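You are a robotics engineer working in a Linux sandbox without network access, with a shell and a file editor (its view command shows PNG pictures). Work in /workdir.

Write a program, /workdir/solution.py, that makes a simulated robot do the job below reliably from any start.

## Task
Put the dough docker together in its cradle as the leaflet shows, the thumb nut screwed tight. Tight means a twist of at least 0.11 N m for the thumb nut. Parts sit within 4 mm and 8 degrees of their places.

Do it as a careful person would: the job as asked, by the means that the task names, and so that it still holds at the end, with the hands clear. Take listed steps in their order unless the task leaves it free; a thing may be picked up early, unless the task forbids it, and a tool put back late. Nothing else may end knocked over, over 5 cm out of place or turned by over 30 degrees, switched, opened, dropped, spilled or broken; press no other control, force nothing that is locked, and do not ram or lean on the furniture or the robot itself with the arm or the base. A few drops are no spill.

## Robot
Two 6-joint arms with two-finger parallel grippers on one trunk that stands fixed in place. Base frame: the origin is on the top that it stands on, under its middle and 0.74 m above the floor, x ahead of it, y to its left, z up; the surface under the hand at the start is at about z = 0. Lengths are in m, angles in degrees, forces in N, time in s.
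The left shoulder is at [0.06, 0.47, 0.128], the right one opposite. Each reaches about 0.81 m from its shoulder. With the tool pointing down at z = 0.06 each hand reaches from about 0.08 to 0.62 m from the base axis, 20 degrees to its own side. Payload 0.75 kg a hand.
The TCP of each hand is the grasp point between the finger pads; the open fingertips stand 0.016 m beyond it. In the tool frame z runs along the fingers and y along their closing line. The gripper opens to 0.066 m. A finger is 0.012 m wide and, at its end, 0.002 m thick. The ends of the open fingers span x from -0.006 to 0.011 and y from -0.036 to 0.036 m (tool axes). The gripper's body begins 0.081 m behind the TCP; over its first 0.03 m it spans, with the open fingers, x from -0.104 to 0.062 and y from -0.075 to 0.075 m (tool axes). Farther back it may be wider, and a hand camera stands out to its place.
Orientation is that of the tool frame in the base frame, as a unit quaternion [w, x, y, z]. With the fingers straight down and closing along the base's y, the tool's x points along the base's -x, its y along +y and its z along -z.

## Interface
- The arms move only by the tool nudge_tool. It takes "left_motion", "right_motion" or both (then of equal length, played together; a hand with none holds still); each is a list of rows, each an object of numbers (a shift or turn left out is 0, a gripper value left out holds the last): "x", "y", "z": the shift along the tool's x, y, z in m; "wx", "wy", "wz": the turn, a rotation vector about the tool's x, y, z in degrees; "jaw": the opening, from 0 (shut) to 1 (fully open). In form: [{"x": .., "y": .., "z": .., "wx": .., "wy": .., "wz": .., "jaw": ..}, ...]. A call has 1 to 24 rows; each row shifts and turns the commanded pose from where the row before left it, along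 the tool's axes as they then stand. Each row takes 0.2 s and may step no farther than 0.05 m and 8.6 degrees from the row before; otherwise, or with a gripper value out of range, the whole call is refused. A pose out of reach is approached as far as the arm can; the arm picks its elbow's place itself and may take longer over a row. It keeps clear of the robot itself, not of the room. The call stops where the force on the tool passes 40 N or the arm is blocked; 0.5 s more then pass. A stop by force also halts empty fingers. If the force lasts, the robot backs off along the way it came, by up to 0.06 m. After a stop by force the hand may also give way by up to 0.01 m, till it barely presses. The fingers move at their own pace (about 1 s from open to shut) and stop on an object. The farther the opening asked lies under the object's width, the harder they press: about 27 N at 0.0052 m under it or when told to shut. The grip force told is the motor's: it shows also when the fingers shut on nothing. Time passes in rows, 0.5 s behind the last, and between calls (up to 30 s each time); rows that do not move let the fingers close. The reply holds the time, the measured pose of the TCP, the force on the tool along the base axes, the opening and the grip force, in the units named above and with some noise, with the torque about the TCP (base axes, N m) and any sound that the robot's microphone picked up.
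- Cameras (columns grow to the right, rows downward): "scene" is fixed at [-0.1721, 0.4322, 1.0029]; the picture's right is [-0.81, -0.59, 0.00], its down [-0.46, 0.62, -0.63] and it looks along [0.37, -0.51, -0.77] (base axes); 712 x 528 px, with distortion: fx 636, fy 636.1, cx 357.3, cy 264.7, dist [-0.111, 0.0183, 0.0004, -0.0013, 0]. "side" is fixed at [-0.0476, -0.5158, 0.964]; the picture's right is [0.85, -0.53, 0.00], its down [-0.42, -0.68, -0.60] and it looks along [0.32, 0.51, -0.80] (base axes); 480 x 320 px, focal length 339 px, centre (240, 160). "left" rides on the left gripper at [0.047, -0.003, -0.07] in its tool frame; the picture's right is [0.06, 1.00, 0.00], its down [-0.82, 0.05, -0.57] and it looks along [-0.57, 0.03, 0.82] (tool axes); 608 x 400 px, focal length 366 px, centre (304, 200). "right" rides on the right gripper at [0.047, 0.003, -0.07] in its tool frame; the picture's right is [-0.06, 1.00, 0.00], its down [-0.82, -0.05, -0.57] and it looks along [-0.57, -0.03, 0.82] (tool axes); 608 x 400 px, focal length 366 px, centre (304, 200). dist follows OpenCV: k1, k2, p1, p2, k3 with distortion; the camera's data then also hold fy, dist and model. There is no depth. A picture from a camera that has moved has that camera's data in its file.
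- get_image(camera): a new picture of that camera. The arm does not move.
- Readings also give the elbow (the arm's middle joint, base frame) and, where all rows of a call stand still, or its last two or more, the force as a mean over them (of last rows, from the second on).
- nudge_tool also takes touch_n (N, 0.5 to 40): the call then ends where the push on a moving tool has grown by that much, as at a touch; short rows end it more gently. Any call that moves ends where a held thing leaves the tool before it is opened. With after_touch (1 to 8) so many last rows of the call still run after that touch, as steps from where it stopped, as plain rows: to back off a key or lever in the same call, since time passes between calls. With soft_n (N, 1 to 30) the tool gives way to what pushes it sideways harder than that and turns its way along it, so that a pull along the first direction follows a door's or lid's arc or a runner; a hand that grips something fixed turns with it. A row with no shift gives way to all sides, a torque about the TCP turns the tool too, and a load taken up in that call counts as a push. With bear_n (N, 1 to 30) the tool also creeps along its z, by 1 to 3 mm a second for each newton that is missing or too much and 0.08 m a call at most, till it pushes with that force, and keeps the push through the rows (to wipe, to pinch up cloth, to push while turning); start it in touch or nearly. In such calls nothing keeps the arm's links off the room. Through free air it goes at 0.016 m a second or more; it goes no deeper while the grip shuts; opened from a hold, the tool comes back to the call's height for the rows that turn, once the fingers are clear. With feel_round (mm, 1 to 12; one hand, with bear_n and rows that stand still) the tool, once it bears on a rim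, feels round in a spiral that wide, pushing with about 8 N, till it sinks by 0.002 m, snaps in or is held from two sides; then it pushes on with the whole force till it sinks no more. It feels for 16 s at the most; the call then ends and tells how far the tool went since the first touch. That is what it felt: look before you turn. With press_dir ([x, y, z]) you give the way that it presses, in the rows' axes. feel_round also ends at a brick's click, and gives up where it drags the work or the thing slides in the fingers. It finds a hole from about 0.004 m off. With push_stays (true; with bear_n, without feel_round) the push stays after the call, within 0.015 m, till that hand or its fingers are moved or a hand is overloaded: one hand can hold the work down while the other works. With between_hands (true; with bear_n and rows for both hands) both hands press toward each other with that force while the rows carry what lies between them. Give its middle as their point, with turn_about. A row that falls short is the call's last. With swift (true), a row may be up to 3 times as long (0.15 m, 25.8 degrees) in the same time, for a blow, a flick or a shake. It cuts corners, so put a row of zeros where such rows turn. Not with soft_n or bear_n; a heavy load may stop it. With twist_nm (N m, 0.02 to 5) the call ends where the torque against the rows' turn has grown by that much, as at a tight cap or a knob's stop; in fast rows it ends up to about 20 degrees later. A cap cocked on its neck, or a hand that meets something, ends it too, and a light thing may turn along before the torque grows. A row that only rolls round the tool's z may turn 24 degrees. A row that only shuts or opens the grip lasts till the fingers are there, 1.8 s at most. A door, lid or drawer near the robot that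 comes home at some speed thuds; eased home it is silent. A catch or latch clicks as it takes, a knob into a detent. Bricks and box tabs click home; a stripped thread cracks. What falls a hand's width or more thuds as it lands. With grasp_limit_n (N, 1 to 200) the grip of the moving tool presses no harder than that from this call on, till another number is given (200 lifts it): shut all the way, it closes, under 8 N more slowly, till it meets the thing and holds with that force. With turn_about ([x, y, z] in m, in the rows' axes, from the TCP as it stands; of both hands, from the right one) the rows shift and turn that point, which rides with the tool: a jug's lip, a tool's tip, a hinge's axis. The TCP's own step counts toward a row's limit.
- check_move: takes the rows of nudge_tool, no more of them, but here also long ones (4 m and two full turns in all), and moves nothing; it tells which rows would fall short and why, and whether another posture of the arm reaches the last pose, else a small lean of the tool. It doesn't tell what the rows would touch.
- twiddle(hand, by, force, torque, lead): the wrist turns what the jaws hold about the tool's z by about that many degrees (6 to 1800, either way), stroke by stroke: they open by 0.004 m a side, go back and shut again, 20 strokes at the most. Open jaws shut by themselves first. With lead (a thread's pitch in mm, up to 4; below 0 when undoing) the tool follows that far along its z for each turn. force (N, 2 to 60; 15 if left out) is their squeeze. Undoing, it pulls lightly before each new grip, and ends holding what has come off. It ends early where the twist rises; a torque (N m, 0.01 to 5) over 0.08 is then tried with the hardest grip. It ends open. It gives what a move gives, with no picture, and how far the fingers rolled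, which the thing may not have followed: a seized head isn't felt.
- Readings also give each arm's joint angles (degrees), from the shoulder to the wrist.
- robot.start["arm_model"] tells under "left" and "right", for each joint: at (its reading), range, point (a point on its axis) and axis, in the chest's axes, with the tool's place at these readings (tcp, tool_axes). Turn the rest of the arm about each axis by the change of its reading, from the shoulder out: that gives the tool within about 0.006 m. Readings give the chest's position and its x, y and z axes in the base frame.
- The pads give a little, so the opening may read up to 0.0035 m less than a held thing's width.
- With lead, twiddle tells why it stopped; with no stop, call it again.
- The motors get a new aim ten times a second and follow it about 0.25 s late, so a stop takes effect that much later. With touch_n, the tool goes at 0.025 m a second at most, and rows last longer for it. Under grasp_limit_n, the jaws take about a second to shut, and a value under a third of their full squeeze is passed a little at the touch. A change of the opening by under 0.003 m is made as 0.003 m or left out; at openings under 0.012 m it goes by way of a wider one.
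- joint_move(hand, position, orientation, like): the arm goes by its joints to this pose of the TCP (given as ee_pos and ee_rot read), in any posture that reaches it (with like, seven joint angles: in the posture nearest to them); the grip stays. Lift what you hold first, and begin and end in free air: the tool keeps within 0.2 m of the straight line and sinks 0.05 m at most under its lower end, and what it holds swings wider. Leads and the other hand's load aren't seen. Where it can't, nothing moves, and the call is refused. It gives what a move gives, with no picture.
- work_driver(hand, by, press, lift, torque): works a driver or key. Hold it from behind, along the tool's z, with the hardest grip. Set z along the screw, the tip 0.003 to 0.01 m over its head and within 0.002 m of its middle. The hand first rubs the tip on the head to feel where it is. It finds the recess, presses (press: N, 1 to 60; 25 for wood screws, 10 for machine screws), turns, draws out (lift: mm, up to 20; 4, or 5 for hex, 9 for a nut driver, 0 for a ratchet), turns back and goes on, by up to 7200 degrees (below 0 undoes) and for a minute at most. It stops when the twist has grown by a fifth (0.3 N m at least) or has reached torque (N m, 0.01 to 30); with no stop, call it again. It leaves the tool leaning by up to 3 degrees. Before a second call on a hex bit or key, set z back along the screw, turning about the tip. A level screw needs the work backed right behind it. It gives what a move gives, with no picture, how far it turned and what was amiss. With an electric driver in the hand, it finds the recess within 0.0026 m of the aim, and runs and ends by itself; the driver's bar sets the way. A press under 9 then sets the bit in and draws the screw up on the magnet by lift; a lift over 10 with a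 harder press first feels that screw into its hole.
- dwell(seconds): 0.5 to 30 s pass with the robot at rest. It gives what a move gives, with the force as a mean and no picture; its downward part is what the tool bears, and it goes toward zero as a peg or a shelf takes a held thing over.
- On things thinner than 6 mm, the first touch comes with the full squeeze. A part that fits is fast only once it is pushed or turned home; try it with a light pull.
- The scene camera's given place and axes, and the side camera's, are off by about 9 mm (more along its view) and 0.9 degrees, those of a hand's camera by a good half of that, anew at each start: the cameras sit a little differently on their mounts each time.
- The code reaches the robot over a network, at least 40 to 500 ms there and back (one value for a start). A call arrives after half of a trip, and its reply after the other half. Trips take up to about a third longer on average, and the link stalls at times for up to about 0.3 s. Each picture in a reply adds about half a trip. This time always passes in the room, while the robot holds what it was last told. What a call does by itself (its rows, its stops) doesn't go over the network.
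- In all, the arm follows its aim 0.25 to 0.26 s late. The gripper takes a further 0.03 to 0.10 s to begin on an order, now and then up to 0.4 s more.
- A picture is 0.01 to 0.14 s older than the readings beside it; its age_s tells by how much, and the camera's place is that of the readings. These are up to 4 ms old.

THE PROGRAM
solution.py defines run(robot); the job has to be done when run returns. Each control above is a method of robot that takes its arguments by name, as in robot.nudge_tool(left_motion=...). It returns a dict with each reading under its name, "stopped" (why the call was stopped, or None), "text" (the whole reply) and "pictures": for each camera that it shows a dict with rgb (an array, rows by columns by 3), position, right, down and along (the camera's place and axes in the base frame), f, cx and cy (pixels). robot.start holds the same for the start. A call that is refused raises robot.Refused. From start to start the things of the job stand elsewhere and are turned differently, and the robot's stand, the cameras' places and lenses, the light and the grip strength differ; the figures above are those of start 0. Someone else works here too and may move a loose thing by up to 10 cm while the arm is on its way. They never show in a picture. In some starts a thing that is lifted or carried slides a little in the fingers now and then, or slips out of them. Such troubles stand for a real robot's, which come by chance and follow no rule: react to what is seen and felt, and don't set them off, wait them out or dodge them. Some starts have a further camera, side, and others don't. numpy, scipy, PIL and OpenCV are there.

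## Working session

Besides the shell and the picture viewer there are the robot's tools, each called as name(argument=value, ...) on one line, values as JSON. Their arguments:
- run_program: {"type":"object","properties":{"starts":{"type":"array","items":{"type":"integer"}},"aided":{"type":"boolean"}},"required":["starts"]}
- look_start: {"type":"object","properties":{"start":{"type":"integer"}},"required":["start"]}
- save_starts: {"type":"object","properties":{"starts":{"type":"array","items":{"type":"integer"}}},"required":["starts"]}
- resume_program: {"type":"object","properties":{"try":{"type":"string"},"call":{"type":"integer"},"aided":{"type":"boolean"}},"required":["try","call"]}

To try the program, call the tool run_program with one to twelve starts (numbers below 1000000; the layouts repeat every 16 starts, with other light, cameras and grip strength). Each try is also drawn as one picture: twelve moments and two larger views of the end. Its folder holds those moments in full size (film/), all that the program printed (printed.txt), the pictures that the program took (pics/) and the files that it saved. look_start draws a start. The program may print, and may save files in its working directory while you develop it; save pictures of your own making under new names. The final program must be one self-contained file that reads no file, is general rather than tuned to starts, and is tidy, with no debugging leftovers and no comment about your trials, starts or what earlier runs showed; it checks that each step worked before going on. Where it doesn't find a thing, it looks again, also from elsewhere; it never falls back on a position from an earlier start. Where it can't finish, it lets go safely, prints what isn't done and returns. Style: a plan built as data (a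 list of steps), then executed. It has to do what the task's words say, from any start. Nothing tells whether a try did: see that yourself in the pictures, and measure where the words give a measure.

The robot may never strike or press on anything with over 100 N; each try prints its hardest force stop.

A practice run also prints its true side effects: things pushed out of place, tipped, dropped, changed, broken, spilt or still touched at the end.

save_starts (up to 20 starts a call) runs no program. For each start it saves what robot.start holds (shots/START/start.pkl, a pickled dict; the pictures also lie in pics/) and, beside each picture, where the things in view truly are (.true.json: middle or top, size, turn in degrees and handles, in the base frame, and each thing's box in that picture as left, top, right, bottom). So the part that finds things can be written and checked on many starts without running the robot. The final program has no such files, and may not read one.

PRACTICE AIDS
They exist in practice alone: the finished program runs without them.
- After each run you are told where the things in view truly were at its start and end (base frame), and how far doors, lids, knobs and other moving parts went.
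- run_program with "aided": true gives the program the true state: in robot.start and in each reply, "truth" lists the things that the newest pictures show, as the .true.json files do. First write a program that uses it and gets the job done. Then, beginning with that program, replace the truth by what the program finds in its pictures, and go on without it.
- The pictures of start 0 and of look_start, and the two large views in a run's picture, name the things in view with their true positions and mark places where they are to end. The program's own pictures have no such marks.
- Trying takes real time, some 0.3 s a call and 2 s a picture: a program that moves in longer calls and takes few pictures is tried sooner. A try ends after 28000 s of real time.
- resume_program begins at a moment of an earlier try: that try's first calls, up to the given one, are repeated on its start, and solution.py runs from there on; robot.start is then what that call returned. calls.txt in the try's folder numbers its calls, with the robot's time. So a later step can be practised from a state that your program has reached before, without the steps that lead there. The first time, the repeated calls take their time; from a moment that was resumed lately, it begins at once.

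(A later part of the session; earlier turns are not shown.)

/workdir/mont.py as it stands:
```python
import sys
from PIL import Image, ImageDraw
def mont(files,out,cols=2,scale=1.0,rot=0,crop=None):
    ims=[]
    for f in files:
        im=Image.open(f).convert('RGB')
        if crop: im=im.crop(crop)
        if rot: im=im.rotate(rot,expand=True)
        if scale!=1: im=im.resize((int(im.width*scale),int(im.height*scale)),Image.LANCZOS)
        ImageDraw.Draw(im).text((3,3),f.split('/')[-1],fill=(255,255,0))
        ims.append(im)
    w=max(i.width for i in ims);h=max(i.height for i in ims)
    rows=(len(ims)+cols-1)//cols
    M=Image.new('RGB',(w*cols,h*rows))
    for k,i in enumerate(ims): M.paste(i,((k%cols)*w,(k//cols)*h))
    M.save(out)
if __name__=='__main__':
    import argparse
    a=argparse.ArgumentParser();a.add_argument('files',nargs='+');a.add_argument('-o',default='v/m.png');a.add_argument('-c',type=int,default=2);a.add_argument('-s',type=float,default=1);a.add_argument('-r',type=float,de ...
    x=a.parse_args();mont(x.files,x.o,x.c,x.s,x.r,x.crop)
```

```bash
cd /workdir && ls -la && cat dev.py && cat vis.py
```

```text
total 344
drwxr-xr-x  8 agent agent   4096 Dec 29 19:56 .
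drwxr-xr-x 22 root  root    4096 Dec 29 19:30 ..
drwxr-xr-x  2 agent agent   4096 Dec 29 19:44 __pycache__
-rw-r--r--  1 agent agent    725 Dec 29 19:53 data.py
-rw-r--r--  1 agent agent   2527 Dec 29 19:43 dev.py
-rw-r--r--  1 agent agent   1027 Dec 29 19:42 mont.py
-rw-r--r--  1 agent agent    729 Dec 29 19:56 mounts.pkl
-rw-r--r--  1 agent agent 247528 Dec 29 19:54 obs.pkl
drwxr-xr-x  2 agent agent   4096 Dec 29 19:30 pics
drwxr-xr-x 10 agent agent   4096 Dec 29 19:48 runs
drwxr-xr-x 18 agent agent   4096 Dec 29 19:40 shots
-rw-r--r--  1 agent agent   2314 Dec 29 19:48 solution.py
drwxr-xr-x  3 agent agent   4096 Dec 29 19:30 start0
-rw-r--r--  1 agent agent   1317 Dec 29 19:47 t1.py
-rw-r--r--  1 agent agent   1001 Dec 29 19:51 t2.py
-rw-r--r--  1 agent agent   1844 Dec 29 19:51 t3.py
-rw-r--r--  1 agent agent    704 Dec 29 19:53 t4.py
-rw-r--r--  1 agent agent   1115 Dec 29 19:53 t5.py
-rw-r--r--  1 agent agent   1823 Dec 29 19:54 t6.py
-rw-r--r--  1 agent agent   1754 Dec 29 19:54 t7.py
-rw-r--r--  1 agent agent    490 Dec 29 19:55 t8.py
-rw-r--r--  1 agent agent   2992 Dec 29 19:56 t9.py
drwxr-xr-x  2 agent agent   4096 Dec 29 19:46 v
-rw-r--r--  1 agent agent   8339 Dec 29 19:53 vis.py
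import numpy as np, pickle, cv2
from scipy.spatial.transform import Rotation as Rot
np.set_printoptions(precision=4,suppress=True,linewidth=160)
def q2R(q): return Rot.from_quat([q[1],q[2],q[3],q[0]]).as_matrix()
def R2q(R):
    q=Rot.from_matrix(R).as_quat(); return [float(q[3]),float(q[0]),float(q[1]),float(q[2])]
DOWN=np.diag([-1.,1,-1])
def ori(yaw=0,pitch=0):
    return Rot.from_euler('z',yaw,degrees=True).as_matrix()@Rot.from_euler('y',-pitch,degrees=True).as_matrix()@DOWN
class Dev:
    def __init__(s,robot):
        s.r=robot; s.last=robot.start; s.log=[('start',{},robot.start)]; s.cmd={}
    def call(s,name,**k):
        r=getattr(s.r,name)(**k)
        s.log.append((name,k,r))
        if 'right_ee_pos' in r: s.last=r
        return r
    def save(s): pickle.dump(s.log,open('log.pkl','wb'))
    def pose(s,h): return np.array(s.last[h+'_ee_pos']),q2R(s.last[h+'_ee_rot'])
    def jm(s,h,p,R):
        r=s.call('joint_move',hand=h,position=list(map(float,p)),orientation=R2q(R)); s.cmd[h]=(np.array(p,float),R); return r
    def rows(s,h,p,R,step=0.03,n=None):
        p0,R0=s.cmd[h]; rv=Rot.from_matrix(R0.T@R).as_rotvec()
        n=n or int(max(1,np.ceil(np.linalg.norm(p-p0)/step),np.ceil(np.degrees(np.linalg.norm(rv))/7)))
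        out=[]
        for i in range(n):
            Ri=R0@Rot.from_rotvec(rv*i/n).as_matrix(); d=Ri.T@(p-p0)/n; w=np.degrees(rv)/n
            out.append(dict(zip(('x','y','z','wx','wy','wz'),map(float,[*d,*w]))))
        return out
    def mv(s,h,p,R=None,step=0.03,n=None,**k):
        R=s.cmd[h][1] if R is None else R; p=np.array(p,float)
        rows=s.rows(h,p,R,step,n)
        for i in range(0,len(rows),24):
            r=s.call('nudge_tool',**{h+'_motion':rows[i:i+24]},**k)
            if r['stopped']: print('STOPPED',r['stopped']); break
        s.cmd[h]=(p,R); return r
    def settle(s,h,p,R,n=2):
        p=np.array(p,float)
        for i in range(n):
            pm,Rm=s.pose(h); pc,Rc=s.cmd[h]
            s.mv(h,pc+p-pm,R@Rm.T@Rc)
    def goto(s,h,p,R,n=2):
        s.mv(h,p,R); s.settle(h,p,R,n)
    def jaw(s,h,j,**k): return s.call('nudge_tool',**{h+'_motion':[{'jaw':float(j)}]},**k)
    def pic(s,c): return s.call('get_image',camera=c)
    def show(s,h,tag=''):
        p,R=s.pose(h); pc,Rc=s.cmd[h]
        print(tag,'t',s.last['t'],'p',p,'err mm',np.round((p-pc)*1e3,1),'rot',np.round(Rot.from_matrix(R@Rc.T).as_rotvec(degrees=True),1),'F',s.last[h+'_wrist_force'],'w',s.last[h+'_grip_width'],s.last[h+'_gripper_force'],'q',s.last[h+'_joint angles'])
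import cv2, numpy as np
from scipy import ndimage
from scipy.spatial.transform import Rotation
UP=np.array([0.,0,1])
def unit(v): return v/np.linalg.norm(v,axis=-1,keepdims=True)
def rot(v): return Rotation.from_rotvec(v).as_matrix()
def basis(n):
    u=np.array([1.,0,0]) if abs(n[0])<0.9 else np.array([0,1.,0])
    u=unit(u-n*(u@n)); return np.column_stack([u,np.cross(n,u),n])
SHAPES={'bush':(0.012,0.005),'spacer':(0.010,0.005),'wheel':(0.028,0.005),'nut':(0.014,0.0085)}
HUB,MOUTH,BORE=0.018,0.0054,0.0042
PIN=[0.0195,0.0036,0.027,0.0017,0.028]
class View:
    def __init__(s,pic):
        s.rgb=np.asarray(pic['rgb']); s.eye=np.array(pic['position'],float)
        s.axes=Rotation.from_matrix(np.column_stack([pic['right'],pic['down'],pic['along']])).as_matrix()
        s.K=np.array([[pic['f'],0,pic['cx']-0.5],[0,pic.get('fy',pic['f']),pic['cy']-0.5],[0,0,1.]])
        s.dist=np.array(pic.get('dist',np.zeros(5)),float)
        s.soft=cv2.GaussianBlur(s.rgb.astype(np.float32),(0,0),0.8)
        s.tone=np.log(s.soft+30)
        s.free=np.ones(s.rgb.shape[:2],bool)
    def project(s,P):
        c=(np.asarray(P)-s.eye)@s.axes; z=np.maximum(c[...,2],1e-3); x,y=c[...,0]/z,c[...,1]/z
        if s.dist.any():
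            k1,k2,p1,p2,k3=s.dist; r=np.minimum(x*x+y*y,1.5); g=1+r*(k1+r*(k2+r*k3))
            x,y=x*g+2*p1*x*y+p2*(r+2*x*x),y*g+p1*(r+2*y*y)+2*p2*x*y
        return np.stack([x*s.K[0,0]+s.K[0,2],y*s.K[1,1]+s.K[1,2]],-1)
    def rays(s,uv):
        uv=np.asarray(uv,float); xy=cv2.undistortPoints(uv.reshape(-1,1,2),s.K,s.dist).reshape(uv.shape)
        return unit(np.concatenate([xy,np.ones(uv.shape[:-1]+(1,))],-1)@s.axes.T)
    def on_plane(s,uv,z):
        d=s.rays(uv); return s.eye+d*((z-s.eye[2])/np.minimum(d[...,2:],-1e-3))
    def scale(s,P): return s.K[0,0]/max((P-s.eye)@s.axes[:,2],1e-3)
    def sees(s,uv):
        h,w=s.free.shape; u,v=np.round(uv[...,0]).astype(int),np.round(uv[...,1]).astype(int)
        return (u>=1)&(u<w-1)&(v>=1)&(v<h-1)&s.free[v.clip(0,h-1),u.clip(0,w-1)]
    def sample(s,img,uv):
        return cv2.remap(img,uv.astype(np.float32),None,cv2.INTER_LINEAR,borderMode=cv2.BORDER_REPLICATE)
def colours(v):
    c=np.log(v.soft+6); u=c[...,0]-c[...,1]; w=c[...,2]-c[...,1]; g=c[...,1]
    h,wd=g.shape; gy,gx=np.mgrid[2:h:6,2:wd:6]; P=v.on_plane(np.stack([gx,gy],-1),0.014)
    U,W,G=u[gy,gx],w[gy,gx],g[gy,gx]
    m=(P[...,0]>0.1)&(P[...,0]<0.55)&(abs(P[...,1])<0.45)&(U>0.12)&(U<0.55)&(W<-0.15)&(W>-0.8)&(G>3.9)&v.free[gy,gx]
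    ref=np.array([np.median(U[m]),np.median(W[m]),np.median(G[m])]) if m.sum()>100 else np.array([0.28,-0.35,4.75])
    return u,w,g,ref
def masks(v):
    u,w,g,ref=colours(v)
    u=u-np.clip(ref[0]-0.28,-.08,.08); w=w-np.clip(ref[1]+0.35,-.08,.08); g=g-ref[2]
    top=v.soft[...,0]>245
    return {'spacer':(w-u>0.38)&(w>0.12)&(g>-1.8),
      'wheel':(g>0.3)&(u<0.14)&(u>-0.1)&(w<0.1)&(w>-0.28),
      'bush':((-w-1.3*u>0.2)&(u>-0.05)&(g>-1.2))|(top&(g>0.3)&(u<0.1)),
      'nut':(g<-0.25)&(abs(u)<0.16)&(abs(w)<0.2)}
def blobs(v,kinds=SHAPES):
    M=masks(v); out=[]
    for k in kinds:
        r,hh=SHAPES[k]
        n,lab,st,cen=cv2.connectedComponentsWithStats((M[k]&v.free).astype(np.uint8))
        for i in range(1,n):
            if st[i,4]<12: continue
            x,y,w,h=st[i,:4]; pts=np.argwhere(lab[y:y+h,x:x+w]==i)[:,::-1]+[x,y]
            hull=cv2.convexHull(pts); m=cv2.moments(hull)
            if m['m00']<6: continue
            uv=np.array([m['m10'],m['m01']])/m['m00']; P=v.on_plane(uv,0.02)
            if not(0.03<P[0]<0.62 and abs(P[1])<0.55): continue
            ray=v.rays(hull[:,0].astype(float)); mid=v.rays(uv); Q=(ray/(ray@mid)[:,None]-mid)*np.linalg.norm(P-v.eye)@basis(mid)[:,:2]
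            _,(a,b),_=cv2.minAreaRect(Q.astype(np.float32)); big=2*cv2.minEnclosingCircle(Q.astype(np.float32)*1000)[1]/1000
            if 0.65<big/(2*r)<1.45 and min(a,b)>0.006: out.append((k,P,uv,big/(2*r)))
    return out
def circle(r,z,n,phase=0.):
    a=np.arange(n)*2*np.pi/n+phase; e=np.column_stack([np.cos(a),np.sin(a),0*a])
    return e*r+[0,0,z],np.cross(UP,e),e
def outline(kind,eye):
    """points, tangents, group in the part's frame"""
    r,h=SHAPES[kind]; side=np.sign(eye[2]); parts=[]
    if kind=='wheel':
        _,_,e=circle(1,0,12); r0,w0,r1,w1,tip=PIN
        across=unit(np.cross(e,eye-e*r1))
        for sg in(1,-1):
            for f in (0.35,0.85):
                parts.append((e*(r0+f*(r1-r0))+sg*across*(w0+f*(w1-w0)),e*(r1-r0)+sg*across*(w1-w0),0))
        look=unit(eye-e*tip); out=unit(e-look*(e*look).sum(1,keepdims=True))
        parts.append((e*(tip-0.001)+out*0.001+unit(out-e*(out*e).sum(1,keepdims=True)+1e-9)*0.0007*np.abs((e*look).sum(1,keepdims=True)),across,0))
        p,t,_=circle(HUB-0.0002,side*(h-0.0002),12,np.pi/12); parts.append((p,t,1))
    else:
        bevel=0.0006 if kind=='nut' else 0.0002
        p,t,e=circle(r-bevel,side*(h-bevel),36)
        near=((eye-p)*e).sum(1)>0
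        parts.append((p[~near],t[~near],0)); parts.append((p[near],t[near],2 if kind=='nut' else 0))
        p,t,e=circle(r-bevel,-side*(h-bevel),36); near=(unit(eye-p)*e).sum(1)>0.2
        parts.append((p[near],t[near],0 if kind=='nut' else 1))
        flat=np.hypot(*eye[:2])
        if flat>0.4*abs(eye[2]) and flat>r:
            a=np.arctan2(eye[1],eye[0])+np.arccos(r/flat)*np.array([1,-1])
            p=np.array([[r*np.cos(b),r*np.sin(b),z*h] for b in a for z in(-.6,-.2,.2,.6)]); parts.append((p,np.tile(UP,(len(p),1)),0))
    if kind!='nut' and abs(eye[2])>0.3*np.linalg.norm(eye):
        p,t,_=circle(MOUTH,side*h,20); parts.append((p,t,2))
        p,t,_=circle(BORE,side*(h-0.0012),14); parts.append((p,t,3))
    return np.vstack([p for p,_,_ in parts]),np.vstack([t for _,t,_ in parts]),np.concatenate([np.full(len(p),g) for p,_,g in parts])
def edges(v,P,T,reach):
    uv=v.project(P); t=unit(v.project(P+unit(T)*2e-4)-uv+1e-9); nrm=np.column_stack([-t[:,1],t[:,0]])
    s=np.arange(-np.ceil(2*reach)-3,np.ceil(2*reach)+4)*0.5
    line=uv[:,None]+nrm[:,None]*s[None,:,None]
    prof=sum(v.sample(v.tone,line+t[:,None]*k) for k in(-1,0,1))/3
    g=np.linalg.norm(prof[:,2:]-prof[:,:-2],axis=2); s=s[1:-1]
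    peak=(g[:,1:-1]>=g[:,2:])&(g[:,1:-1]>=g[:,:-2])
    val=peak*np.minimum(g[:,1:-1],0.25+0.1*g[:,1:-1])*np.exp(-0.5*(s[1:-1]/reach)**2)
    j=val.argmax(1)+1; i=np.arange(len(uv)); a,b,c=g[i,j-1],g[i,j],g[i,j+1]
    off=s[j]+0.25*np.clip((a-c)/np.minimum(a-2*b+c,-1e-6),-1,1)
    seen=v.sees(uv)
    return uv,nrm,off,np.where(peak[i,j-1]&seen,b,0),seen
def fit(views,kind,c,R,height=None,normal=None,reaches=(4,3,2,1.5,1,1)):
    c=np.array(c,float)
    for reach in reaches:
        A,b,hits,seen_n,total=[],[],0,0,0
        for v in views:
            p,t,grp=outline(kind,(v.eye-c)@R); k=v.scale(c)
            keep=(grp<=1)|((grp==2)&(reach<=2)&(k>1500))|((grp==3)&(reach<=2)&(k>2500))
            P=p[keep]@R.T; uv,nrm,off,st,seen=edges(v,c+P,t[keep]@R.T,reach*max(1,k/3000) if reach>1 else 1)
            J=np.stack([((v.project(c+P+d*1e-4)-uv)*nrm).sum(1)*1e4 for d in np.eye(3)],1)
            w=np.sqrt(np.clip(st/0.1,0,1))*np.where(grp[keep]==1,0.5,1)/np.sqrt(1+(off/(0.5*reach))**2)
            A.append(np.hstack([J,np.cross(P,J)])*w[:,None]); b.append(off*w)
            hits+=(np.clip(st/0.06,0,1)*np.exp(-0.5*(off/0.8)**2))[grp[keep]!=1].sum(); seen_n+=seen[grp[keep]!=1].sum(); total+=(grp[keep]!=1).sum()
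        A.append(np.diag([100.,100,100,2,2,2])); b.append(np.zeros(6))
        if height is not None: A.append([[0,0,1/height[1],0,0,0]]); b.append([(height[0]-c[2])/height[1]])
        if normal is not None: A.append(np.hstack([np.zeros((2,3)),R[:,:2].T])/normal[1]); b.append(R[:,:2].T@np.cross(R[:,2],normal[0])/normal[1])
        x=np.linalg.lstsq(np.vstack(A),np.concatenate(b),rcond=None)[0]
        c=c+x[:3]; R=rot(x[3:])@R
    return c,R,hits/max(seen_n,0.6*total),seen_n/total
def fit_flat(v,kind,P,sz=0.004,sn=0.03):
    best=None
    for spin in ((0,10,20) if kind=='wheel' else (0,)):
        r=fit([v],kind,P,rot(UP*np.radians(spin)),(P[2],sz),(UP,sn))
        if best is None or r[2]>best[2]: best=r
    return best
def draw(img,v,kind,c,R,col=(255,0,255),s=1):
    p,t,g=outline(kind,(v.eye-c)@R)
    for q in v.project(c+p@R.T): 
        if abs(q).max()<5000: cv2.circle(img,tuple(np.round(((q+.5)*s-.5)*16).astype(int)),12,col,-1,cv2.LINE_AA,4)
```

```bash
cd /workdir && cat data.py && cat t6.py && cat t7.py && cat t9.py && cat solution.py
```

```text
import pickle,numpy as np,glob
from vis import *
np.set_printoptions(precision=4,suppress=True,linewidth=170)
KIND={'pin wheel':'wheel','wheel spacer':'spacer','end bush':'bush','thumb nut':'nut'}
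def load(run):
    L=pickle.load(open(run+'/log.pkl','rb')); out=[]; last=L[0][2]
    for n,k,r in L:
        if 'right_ee_pos' in r: last=r
        for cam,p in r.get('pictures',{}).items():
            out.append(dict(cam=cam,pic=p,read=last,truth=r.get('truth',[]),model=L[0][2]['arm_model']))
    return out
def fingers_dark(D,cam):
    ims=[d['pic']['rgb'] for d in D if d['cam']==cam and d['read'][cam+'_grip_width']>0.064]
    return np.percentile(np.array([cv2.GaussianBlur(i,(0,0),0.7).max(2) for i in ims]),85,axis=0)
from data import *
from scipy.optimize import least_squares
np.set_printoptions(precision=2)
O=pickle.load(open('obs.pkl','rb'))
J=[0,1,3,4,5,6]
def chain(m,q):
    R=np.eye(3);t=np.zeros(3);A=[];P=[]
    for j in J:
        a=unit(np.array(m['axis'][j]));p=np.array(m['point'][j])+[0,0,.128]
        A.append(R@a);P.append(R@p+t)
        Ri=rot(a*np.radians(q[j]-m['at'][j])); t=t+R@(p-Ri@p);R=R@Ri
    return np.array(A),np.array(P),R@(np.array(m['tcp'])+[0,0,.128])+t
def grav(A,P,tcp):
    M=[(0.8,0.3*P[1]+0.7*P[2],1),(0.3,(P[2]+P[3])/2,2),(0.4,(P[3]+P[4])/2,3),(0.2,P[4]*0.8+tcp*.2,4),(0.7,P[4]*0.5+tcp*0.5,5)]
    return np.array([sum(A[j]@np.cross(c-P[j],[0,0,-9.81*w]) for w,c,k in M if k>=j) for j in range(6)])
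for key,(obs,m) in O.items():
    ch={o['i']:chain(m,o['q']) for o in obs}; G={i:grav(*ch[i]) for i in ch}
    def cam(o,x):
        A,P,_=ch[o['i']]; g=G[o['i']]; d=np.radians(x[:6]+np.r_[0,x[12]*g[1],x[13]*g[2],x[14]*g[3],x[15]*g[4],0])
        eye=o['eye']+o['axes']@x[6:9]*1e-3; R=o['axes']@rot(np.radians(x[9:12]))
        for j in range(5,-1,-1):
            Q=rot(A[j]*d[j]); eye=P[j]+Q@(eye-P[j]); R=Q@R
        return eye+x[16:19]*1e-3,R
    def res(x,pr):
        r=[]; C={}
        for o in obs:
            if o['i'] not in C: C[o['i']]=cam(o,x)
            eye,R=C[o['i']]; c=(o['true']-eye)@R; e=unit(o['c'])
            d=c-o['c']; r.append(np.r_[(d-e*(d@e))[:2]*1e3,(d@e)*1e3*(0.1/c[2])**2*0.3])
        return np.r_[np.ravel(r),x/pr]
    for name,pr in (('none',np.r_[[1e-3]*19]),('off',np.r_[[3]*6,[4]*3,[.4]*3,[1e-3]*7]),('off+g',np.r_[[3]*6,[4]*3,[.4]*3,[1]*4,[1e-3]*3])):
        s=least_squares(res,np.zeros(19),args=(pr,),loss='soft_l1',x_scale=pr)
        r=s.fun[:-19].reshape(-1,3)
        print(key,name,'rms',r.std(0),'max',abs(r).max(0), s.x[:16] if name!='none' else '')
exec(open('t6.py').read().split('for key,')[0])
for key,(obs,m) in O.items():
    L=pickle.load(open(key[0]+'/log.pkl','rb')); h=key[1]
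    S=[];s=np.zeros(6);ql=None
    for n,k,r in L:
        if 'right_ee_pos' in r:
            q=np.array(r[h+'_joint angles'])[J]
            if ql is not None: s=np.clip(s+np.where(abs(q-ql)>0.25,q-ql,0)/0.5,-1,1)
            ql=q
        for c in r.get('pictures',{}): S.append(s.copy())
    ch={o['i']:chain(m,o['q']) for o in obs}; G={i:grav(*ch[i]) for i in ch}
    def cam(o,x):
        A,P,_=ch[o['i']]; g=G[o['i']]; d=np.radians(x[:6]+np.r_[0,x[12]*g[1],x[13]*g[2],x[14]*g[3],x[15]*g[4],0]+x[22:28]*S[o['i']])
        eye=o['eye']+o['axes']@x[6:9]*1e-3+x[28]*1e-3*unit(P[2]-P[1])+x[29]*1e-3*unit(P[4]-P[2]); R=o['axes']@rot(np.radians(x[9:12]))
        for j in range(5,-1,-1):
            Q=rot(A[j]*d[j]); eye=P[j]+Q@(eye-P[j]); R=Q@R
        Q=rot(np.radians([x[19],x[20],0])); eye=P[0]+Q@(eye-P[0]); R=Q@R
        return eye+x[16:19]*1e-3,R
    def res(x,pr):
        r=[]; C={}
        for o in obs:
            if o['i'] not in C: C[o['i']]=cam(o,x)
            eye,R=C[o['i']]; c=(o['true']-eye)@R; oc=o['c']*[1,1,1+x[21]/100]; e=unit(oc)
            d=c-oc; r.append(np.r_[(d-e*(d@e))[:2]*1e3,(d@e)*1e3*(0.1/c[2])**2*0.3])
        return np.r_[np.ravel(r),x/pr]
    e=1e-3; base=np.r_[[3]*6,[6]*3,[.4]*3,[e]*18]; print(key)
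    for name,idx,sg in (('g',range(12,16),1),('base',range(16,21),np.array([3,3,3,.5,.5])),('f',[21],1),('back',range(22,28),.5),('len',[28,29],3)):
        pr=base.copy(); pr[list(idx)]=sg
        s=least_squares(res,np.zeros(30),args=(pr,),loss='soft_l1',x_scale=pr,max_nfev=15)
        r=s.fun[:-30].reshape(-1,3)
        print('   ',name,'rms',r.std(0)[:2],s.x[list(idx)])
from data import *
from scipy.optimize import least_squares
from dev import q2R
import copy
SET=[]
NOM={}
for run in sorted(glob.glob('runs/004_*')):
    D=load(run)
    for h in('left','right'):
        H=[d for d in D if d['cam']==h]
        E=[];A=[]
        for d in H:
            R=q2R(d['read'][h+'_ee_rot']); v=View(d['pic']); E.append((v.eye-d['read'][h+'_ee_pos'])@R); A.append(R.T@v.axes)
        NOM.setdefault(h,[]).append((np.mean(E,0),np.mean(A,0)))
        im=np.percentile(np.array([d['pic']['rgb'] for d in H if d['read'][h+'_grip_width']>0.064]),75,axis=0).astype(np.uint8)
        SET.append((h,[(0.066,im)]+[(d['read'][h+'_grip_width'],d['pic']['rgb']) for d in H[-4:-2]]))
for h in NOM:
    NOM[h]=(np.mean([n[0] for n in NOM[h]],0),Rotation.from_matrix(np.mean([n[1] for n in NOM[h]],0)).as_matrix()); print(h,np.round(NOM[h][0],5),NOM[h][1].T)
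def mk(h,im,m):
    e,A=NOM[h]; A=A@rot(np.radians(m[3:]))
    return View(dict(rgb=im,position=e+m[:3]*1e-3,right=A[:,0],down=A[:,1],along=A[:,2],f=366.1,cx=304,cy=200))
def wire(s,w):
    A=np.array([s[0],s[1],s[2]])*1e-3;B=np.array([s[3],s[4],s[5]])*1e-3
    A2=A+[0,s[6]*1e-3,0]; d1=np.array([s[7],s[8],-1]); d3=np.array([s[9],s[10],-1])
    P=[A+(B-A)*f for f in np.linspace(.15,.85,8)]+[A2+d1*f for f in np.linspace(.002,.022,12)]+[B+d3*f for f in np.linspace(.002,.04,16)]
    T=[B-A]*8+[d1]*12+[d3]*16
    P=np.array(P)+[0,w/2,0];T=np.array(T)
    return np.vstack([P,P*[1,-1,1]]),np.vstack([T,T*[1,-1,1]])
s=np.array([6,0,16,-6,0,16,1.5,.5,.3,-.2,.05]); M=np.zeros((len(SET),6))
for i,(h,ims) in enumerate(SET):
    dark=cv2.morphologyEx((ims[0][1].max(2)<75).astype(np.uint8),cv2.MORPH_OPEN,np.ones((3,3))); pts=np.argwhere(dark)[:,::-1]; C=[]
    for sg in(-1,1):
        q=pts[(pts[:,0]-304)*sg>0]
        for d in((-sg*.5,-.85),(-sg,0)): C.append(q[(q@d).argmax()])
    K=np.array([[.006,-.033,.016],[-.006,-.033,.016],[.006,.033,.016],[-.006,.033,.016]])
    r=least_squares(lambda t:(mk(h,ims[0][1][:2,:2],np.r_[t,0,0,0]).project(K)-C).ravel(),np.zeros(3)); M[i,:3]=r.x; print(h,r.x,np.round(r.fun,1))
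for reach in (25,14,8,5,3,2,1.5):
    obs=[]
    for i,(h,ims) in enumerate(SET):
        for w,im in ims:
            v=mk(h,im,M[i]); v.tone=np.clip(v.soft.max(2),35,110)[...,None].repeat(3,2)/100
            uv,n,off,st,seen=edges(v,*wire(s,w),reach); obs.append((i,h,w,uv+n*off[:,None],n,st>0.05))
    def res(x):
        s=x[:11];M=x[11:].reshape(-1,6);r=[]
        for i,h,w,uv,n,ok in obs:
            e,A=NOM[h]; c=(wire(s,w)[0]-e-M[i,:3]*1e-3)@(A@rot(np.radians(M[i,3:])))
            r.append(((c[:,:2]/c[:,2:]*366.1+[303.5,199.5]-uv)*n).sum(1)*ok)
        return np.r_[np.concatenate(r),(M/[5,5,5,.3,.3,.3]).ravel()*0.3,(s[2]-16)*100,(s[0]+s[3])*100,(s[6]-1.5)*.3]
    r=least_squares(res,np.r_[s,M.ravel()],loss='soft_l1',f_scale=reach/4,max_nfev=8); s=r.x[:11];M=r.x[11:].reshape(-1,6)
    print(reach,s,np.median(abs(r.fun)))
print(M,M.mean(0),M.std(0))
pickle.dump(M,open('mounts.pkl','wb'))
import sys; sys.path.insert(0,'/workdir')
from dev import *
SH={'left':np.array([0.06,0.47,0.128]),'right':np.array([0.06,-0.47,0.128])}
def reach(h,p,R): return np.linalg.norm(np.array(p)-0.2*R[:,2]-SH[h])
def run(robot):
    d=Dev(robot)
    T=robot.start['truth']; fr=[t for t in T if t['name']=='docker frame'][0]['centre']
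    parts=[t for t in T if t['name'] in('pin wheel','wheel spacer','end bush','thumb nut')]
    ax=np.array([fr[0]-0.1,fr[1],0.176])
    rng=np.random.default_rng(int(sum(sum(t['centre']) for t in parts)*1e4)%9999)
    try:
        park={'left':(0.25,0.47,0.28),'right':(0.25,-0.5,0.28)}
        for h in park: d.jm(h,park[h],ori(0))
        d.pic('scene')
        if 'side' in robot.start['pictures']: d.pic('side')
        for h,sg in (('right',1),('left',-1)):
            az=lambda p: np.degrees(np.arctan2(p[1]-SH[h][1],p[0]-SH[h][0]))
            for p,dy,pitch in [((0.2,-0.3*sg,0.25),0,-10),((0.15,-0.12*sg,0.25),-50*sg,-10),((0.3,-0.25*sg,0.25),30*sg,-10),((0.3,-0.15*sg,0.24),-80*sg,0),((0.4,-0.25*sg,0.24),80*sg,0),((0.22,-0.05*sg,0.24),-130*sg,0),((0.3,-0.08*sg,0.24),0,15)]:
                R=ori(az(p)+dy,pitch)
                if reach(h,p,R)>0.595: continue
                d.mv(h,p,R,0.045); d.show(h); d.pic(h)
            for dy,dz in ((0,0.04),(-60*sg,0.04),(50*sg,0.04)):
                p=ax+[0,0,dz]; R=ori(az(p)+dy)
                if reach(h,p,R)>0.598: continue
                d.goto(h,p,R,1); d.show(h); d.pic(h)
            for t in parts:
                c=np.array(t['centre'])
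                if (c[1]-fr[1])*sg>-0.11 and c[0]>ax[0]-0.11: continue
                R=ori(az(c)+rng.uniform(-50,50)); 
                if reach(h,c+[0,0,0.05],R)>0.58: R=ori(az(c),25)
                if reach(h,c+[0,0,0.05],R)>0.58 or (c[1]-fr[1])*sg>0.02: continue
                up=np.array([c[0],c[1],0.22]); 
                while reach(h,up,R)>0.59: up[:2]+=(SH[h]-up)[:2]*0.03
                d.mv(h,up,R,0.045)
                d.mv(h,c+[0,0,0.09],R,0.04); d.show(h); d.pic(h)
                d.mv(h,c+[0,0,0.045],R,0.04); d.pic(h)
                d.mv(h,up,R,0.045)
            d.mv(h,(0.3,-0.25*sg,0.22),ori(0),0.045)
            for j in (0.6,0.3,0,1):
                d.jaw(h,j); d.show(h); d.pic(h)
            d.mv(h,park[h],ori(0),0.045)
    finally: d.save()
```

View /workdir/start0/pics/000_scene.png

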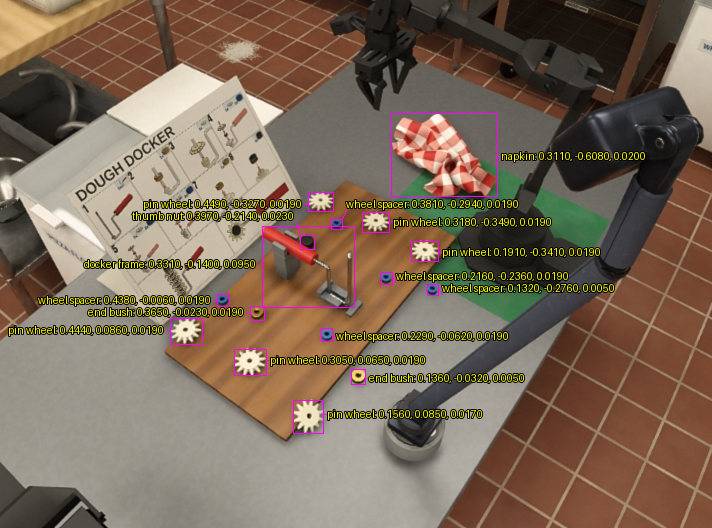

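```bash
cd /workdir && ls runs/004_start1/pics | tr '\n' ' ' && python3 mont.py $(ls runs/004_start1/pics/*right.png | head -16) -o v/m.png -c 4 -s 0.7
```

```text
000_left.json 000_left.png 000_right.json 000_right.png 000_scene.json 000_scene.png 000_side.json 000_side.png 003_scene.json 003_scene.png 004_side.json 004_side.png 006_right.json 006_right.png 008_right.json 008_right.png 011_right.json 011_right.png 013_right.json 013_right.png 016_right.json 016_right.png 020_right.json 020_right.png 023_right.json 023_right.png 026_right.json 026_right.png 030_right.json 030_right.png 034_right.json 034_right.png 038_right.json 038_right.png 040_right.json 040_right.png 045_right.json 045_right.png 047_right.json 047_right.png 052_right.json 052_right.png 054_right.json 054_right.png 059_right.json 059_right.png 061_right.json 061_right.png 066_right.json 066_right.png 068_right.json 068_right.png 073_right.json 073_right.png 075_right.json 075_right.png 077_right.json 077_right.png 080_right.json 080_right.png 083_left.json 083_left.png 086_left.json 086_left.png 088_left.json 088_left.png 091_left.json 091_left.png 093_left.json 093_left.png 097_left.json 097_left.png 099_left.json 099_left.png 103_left.json 103_left.png 105_left.json 105_left.png 110_left.json 110_left.png 112_left.json 112_left.png 117_left.json 117_left.png 119_left.json 119_left.png 124_left.json 124_left.png 126_left.json 126_left.png 130_left.json 130_left.png 133_left.json 133_left.png 137_left.json 137_left.png 139_left.json 139_left.png 141_left.json 141_left.png 144_left.json 144_left.png 
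```

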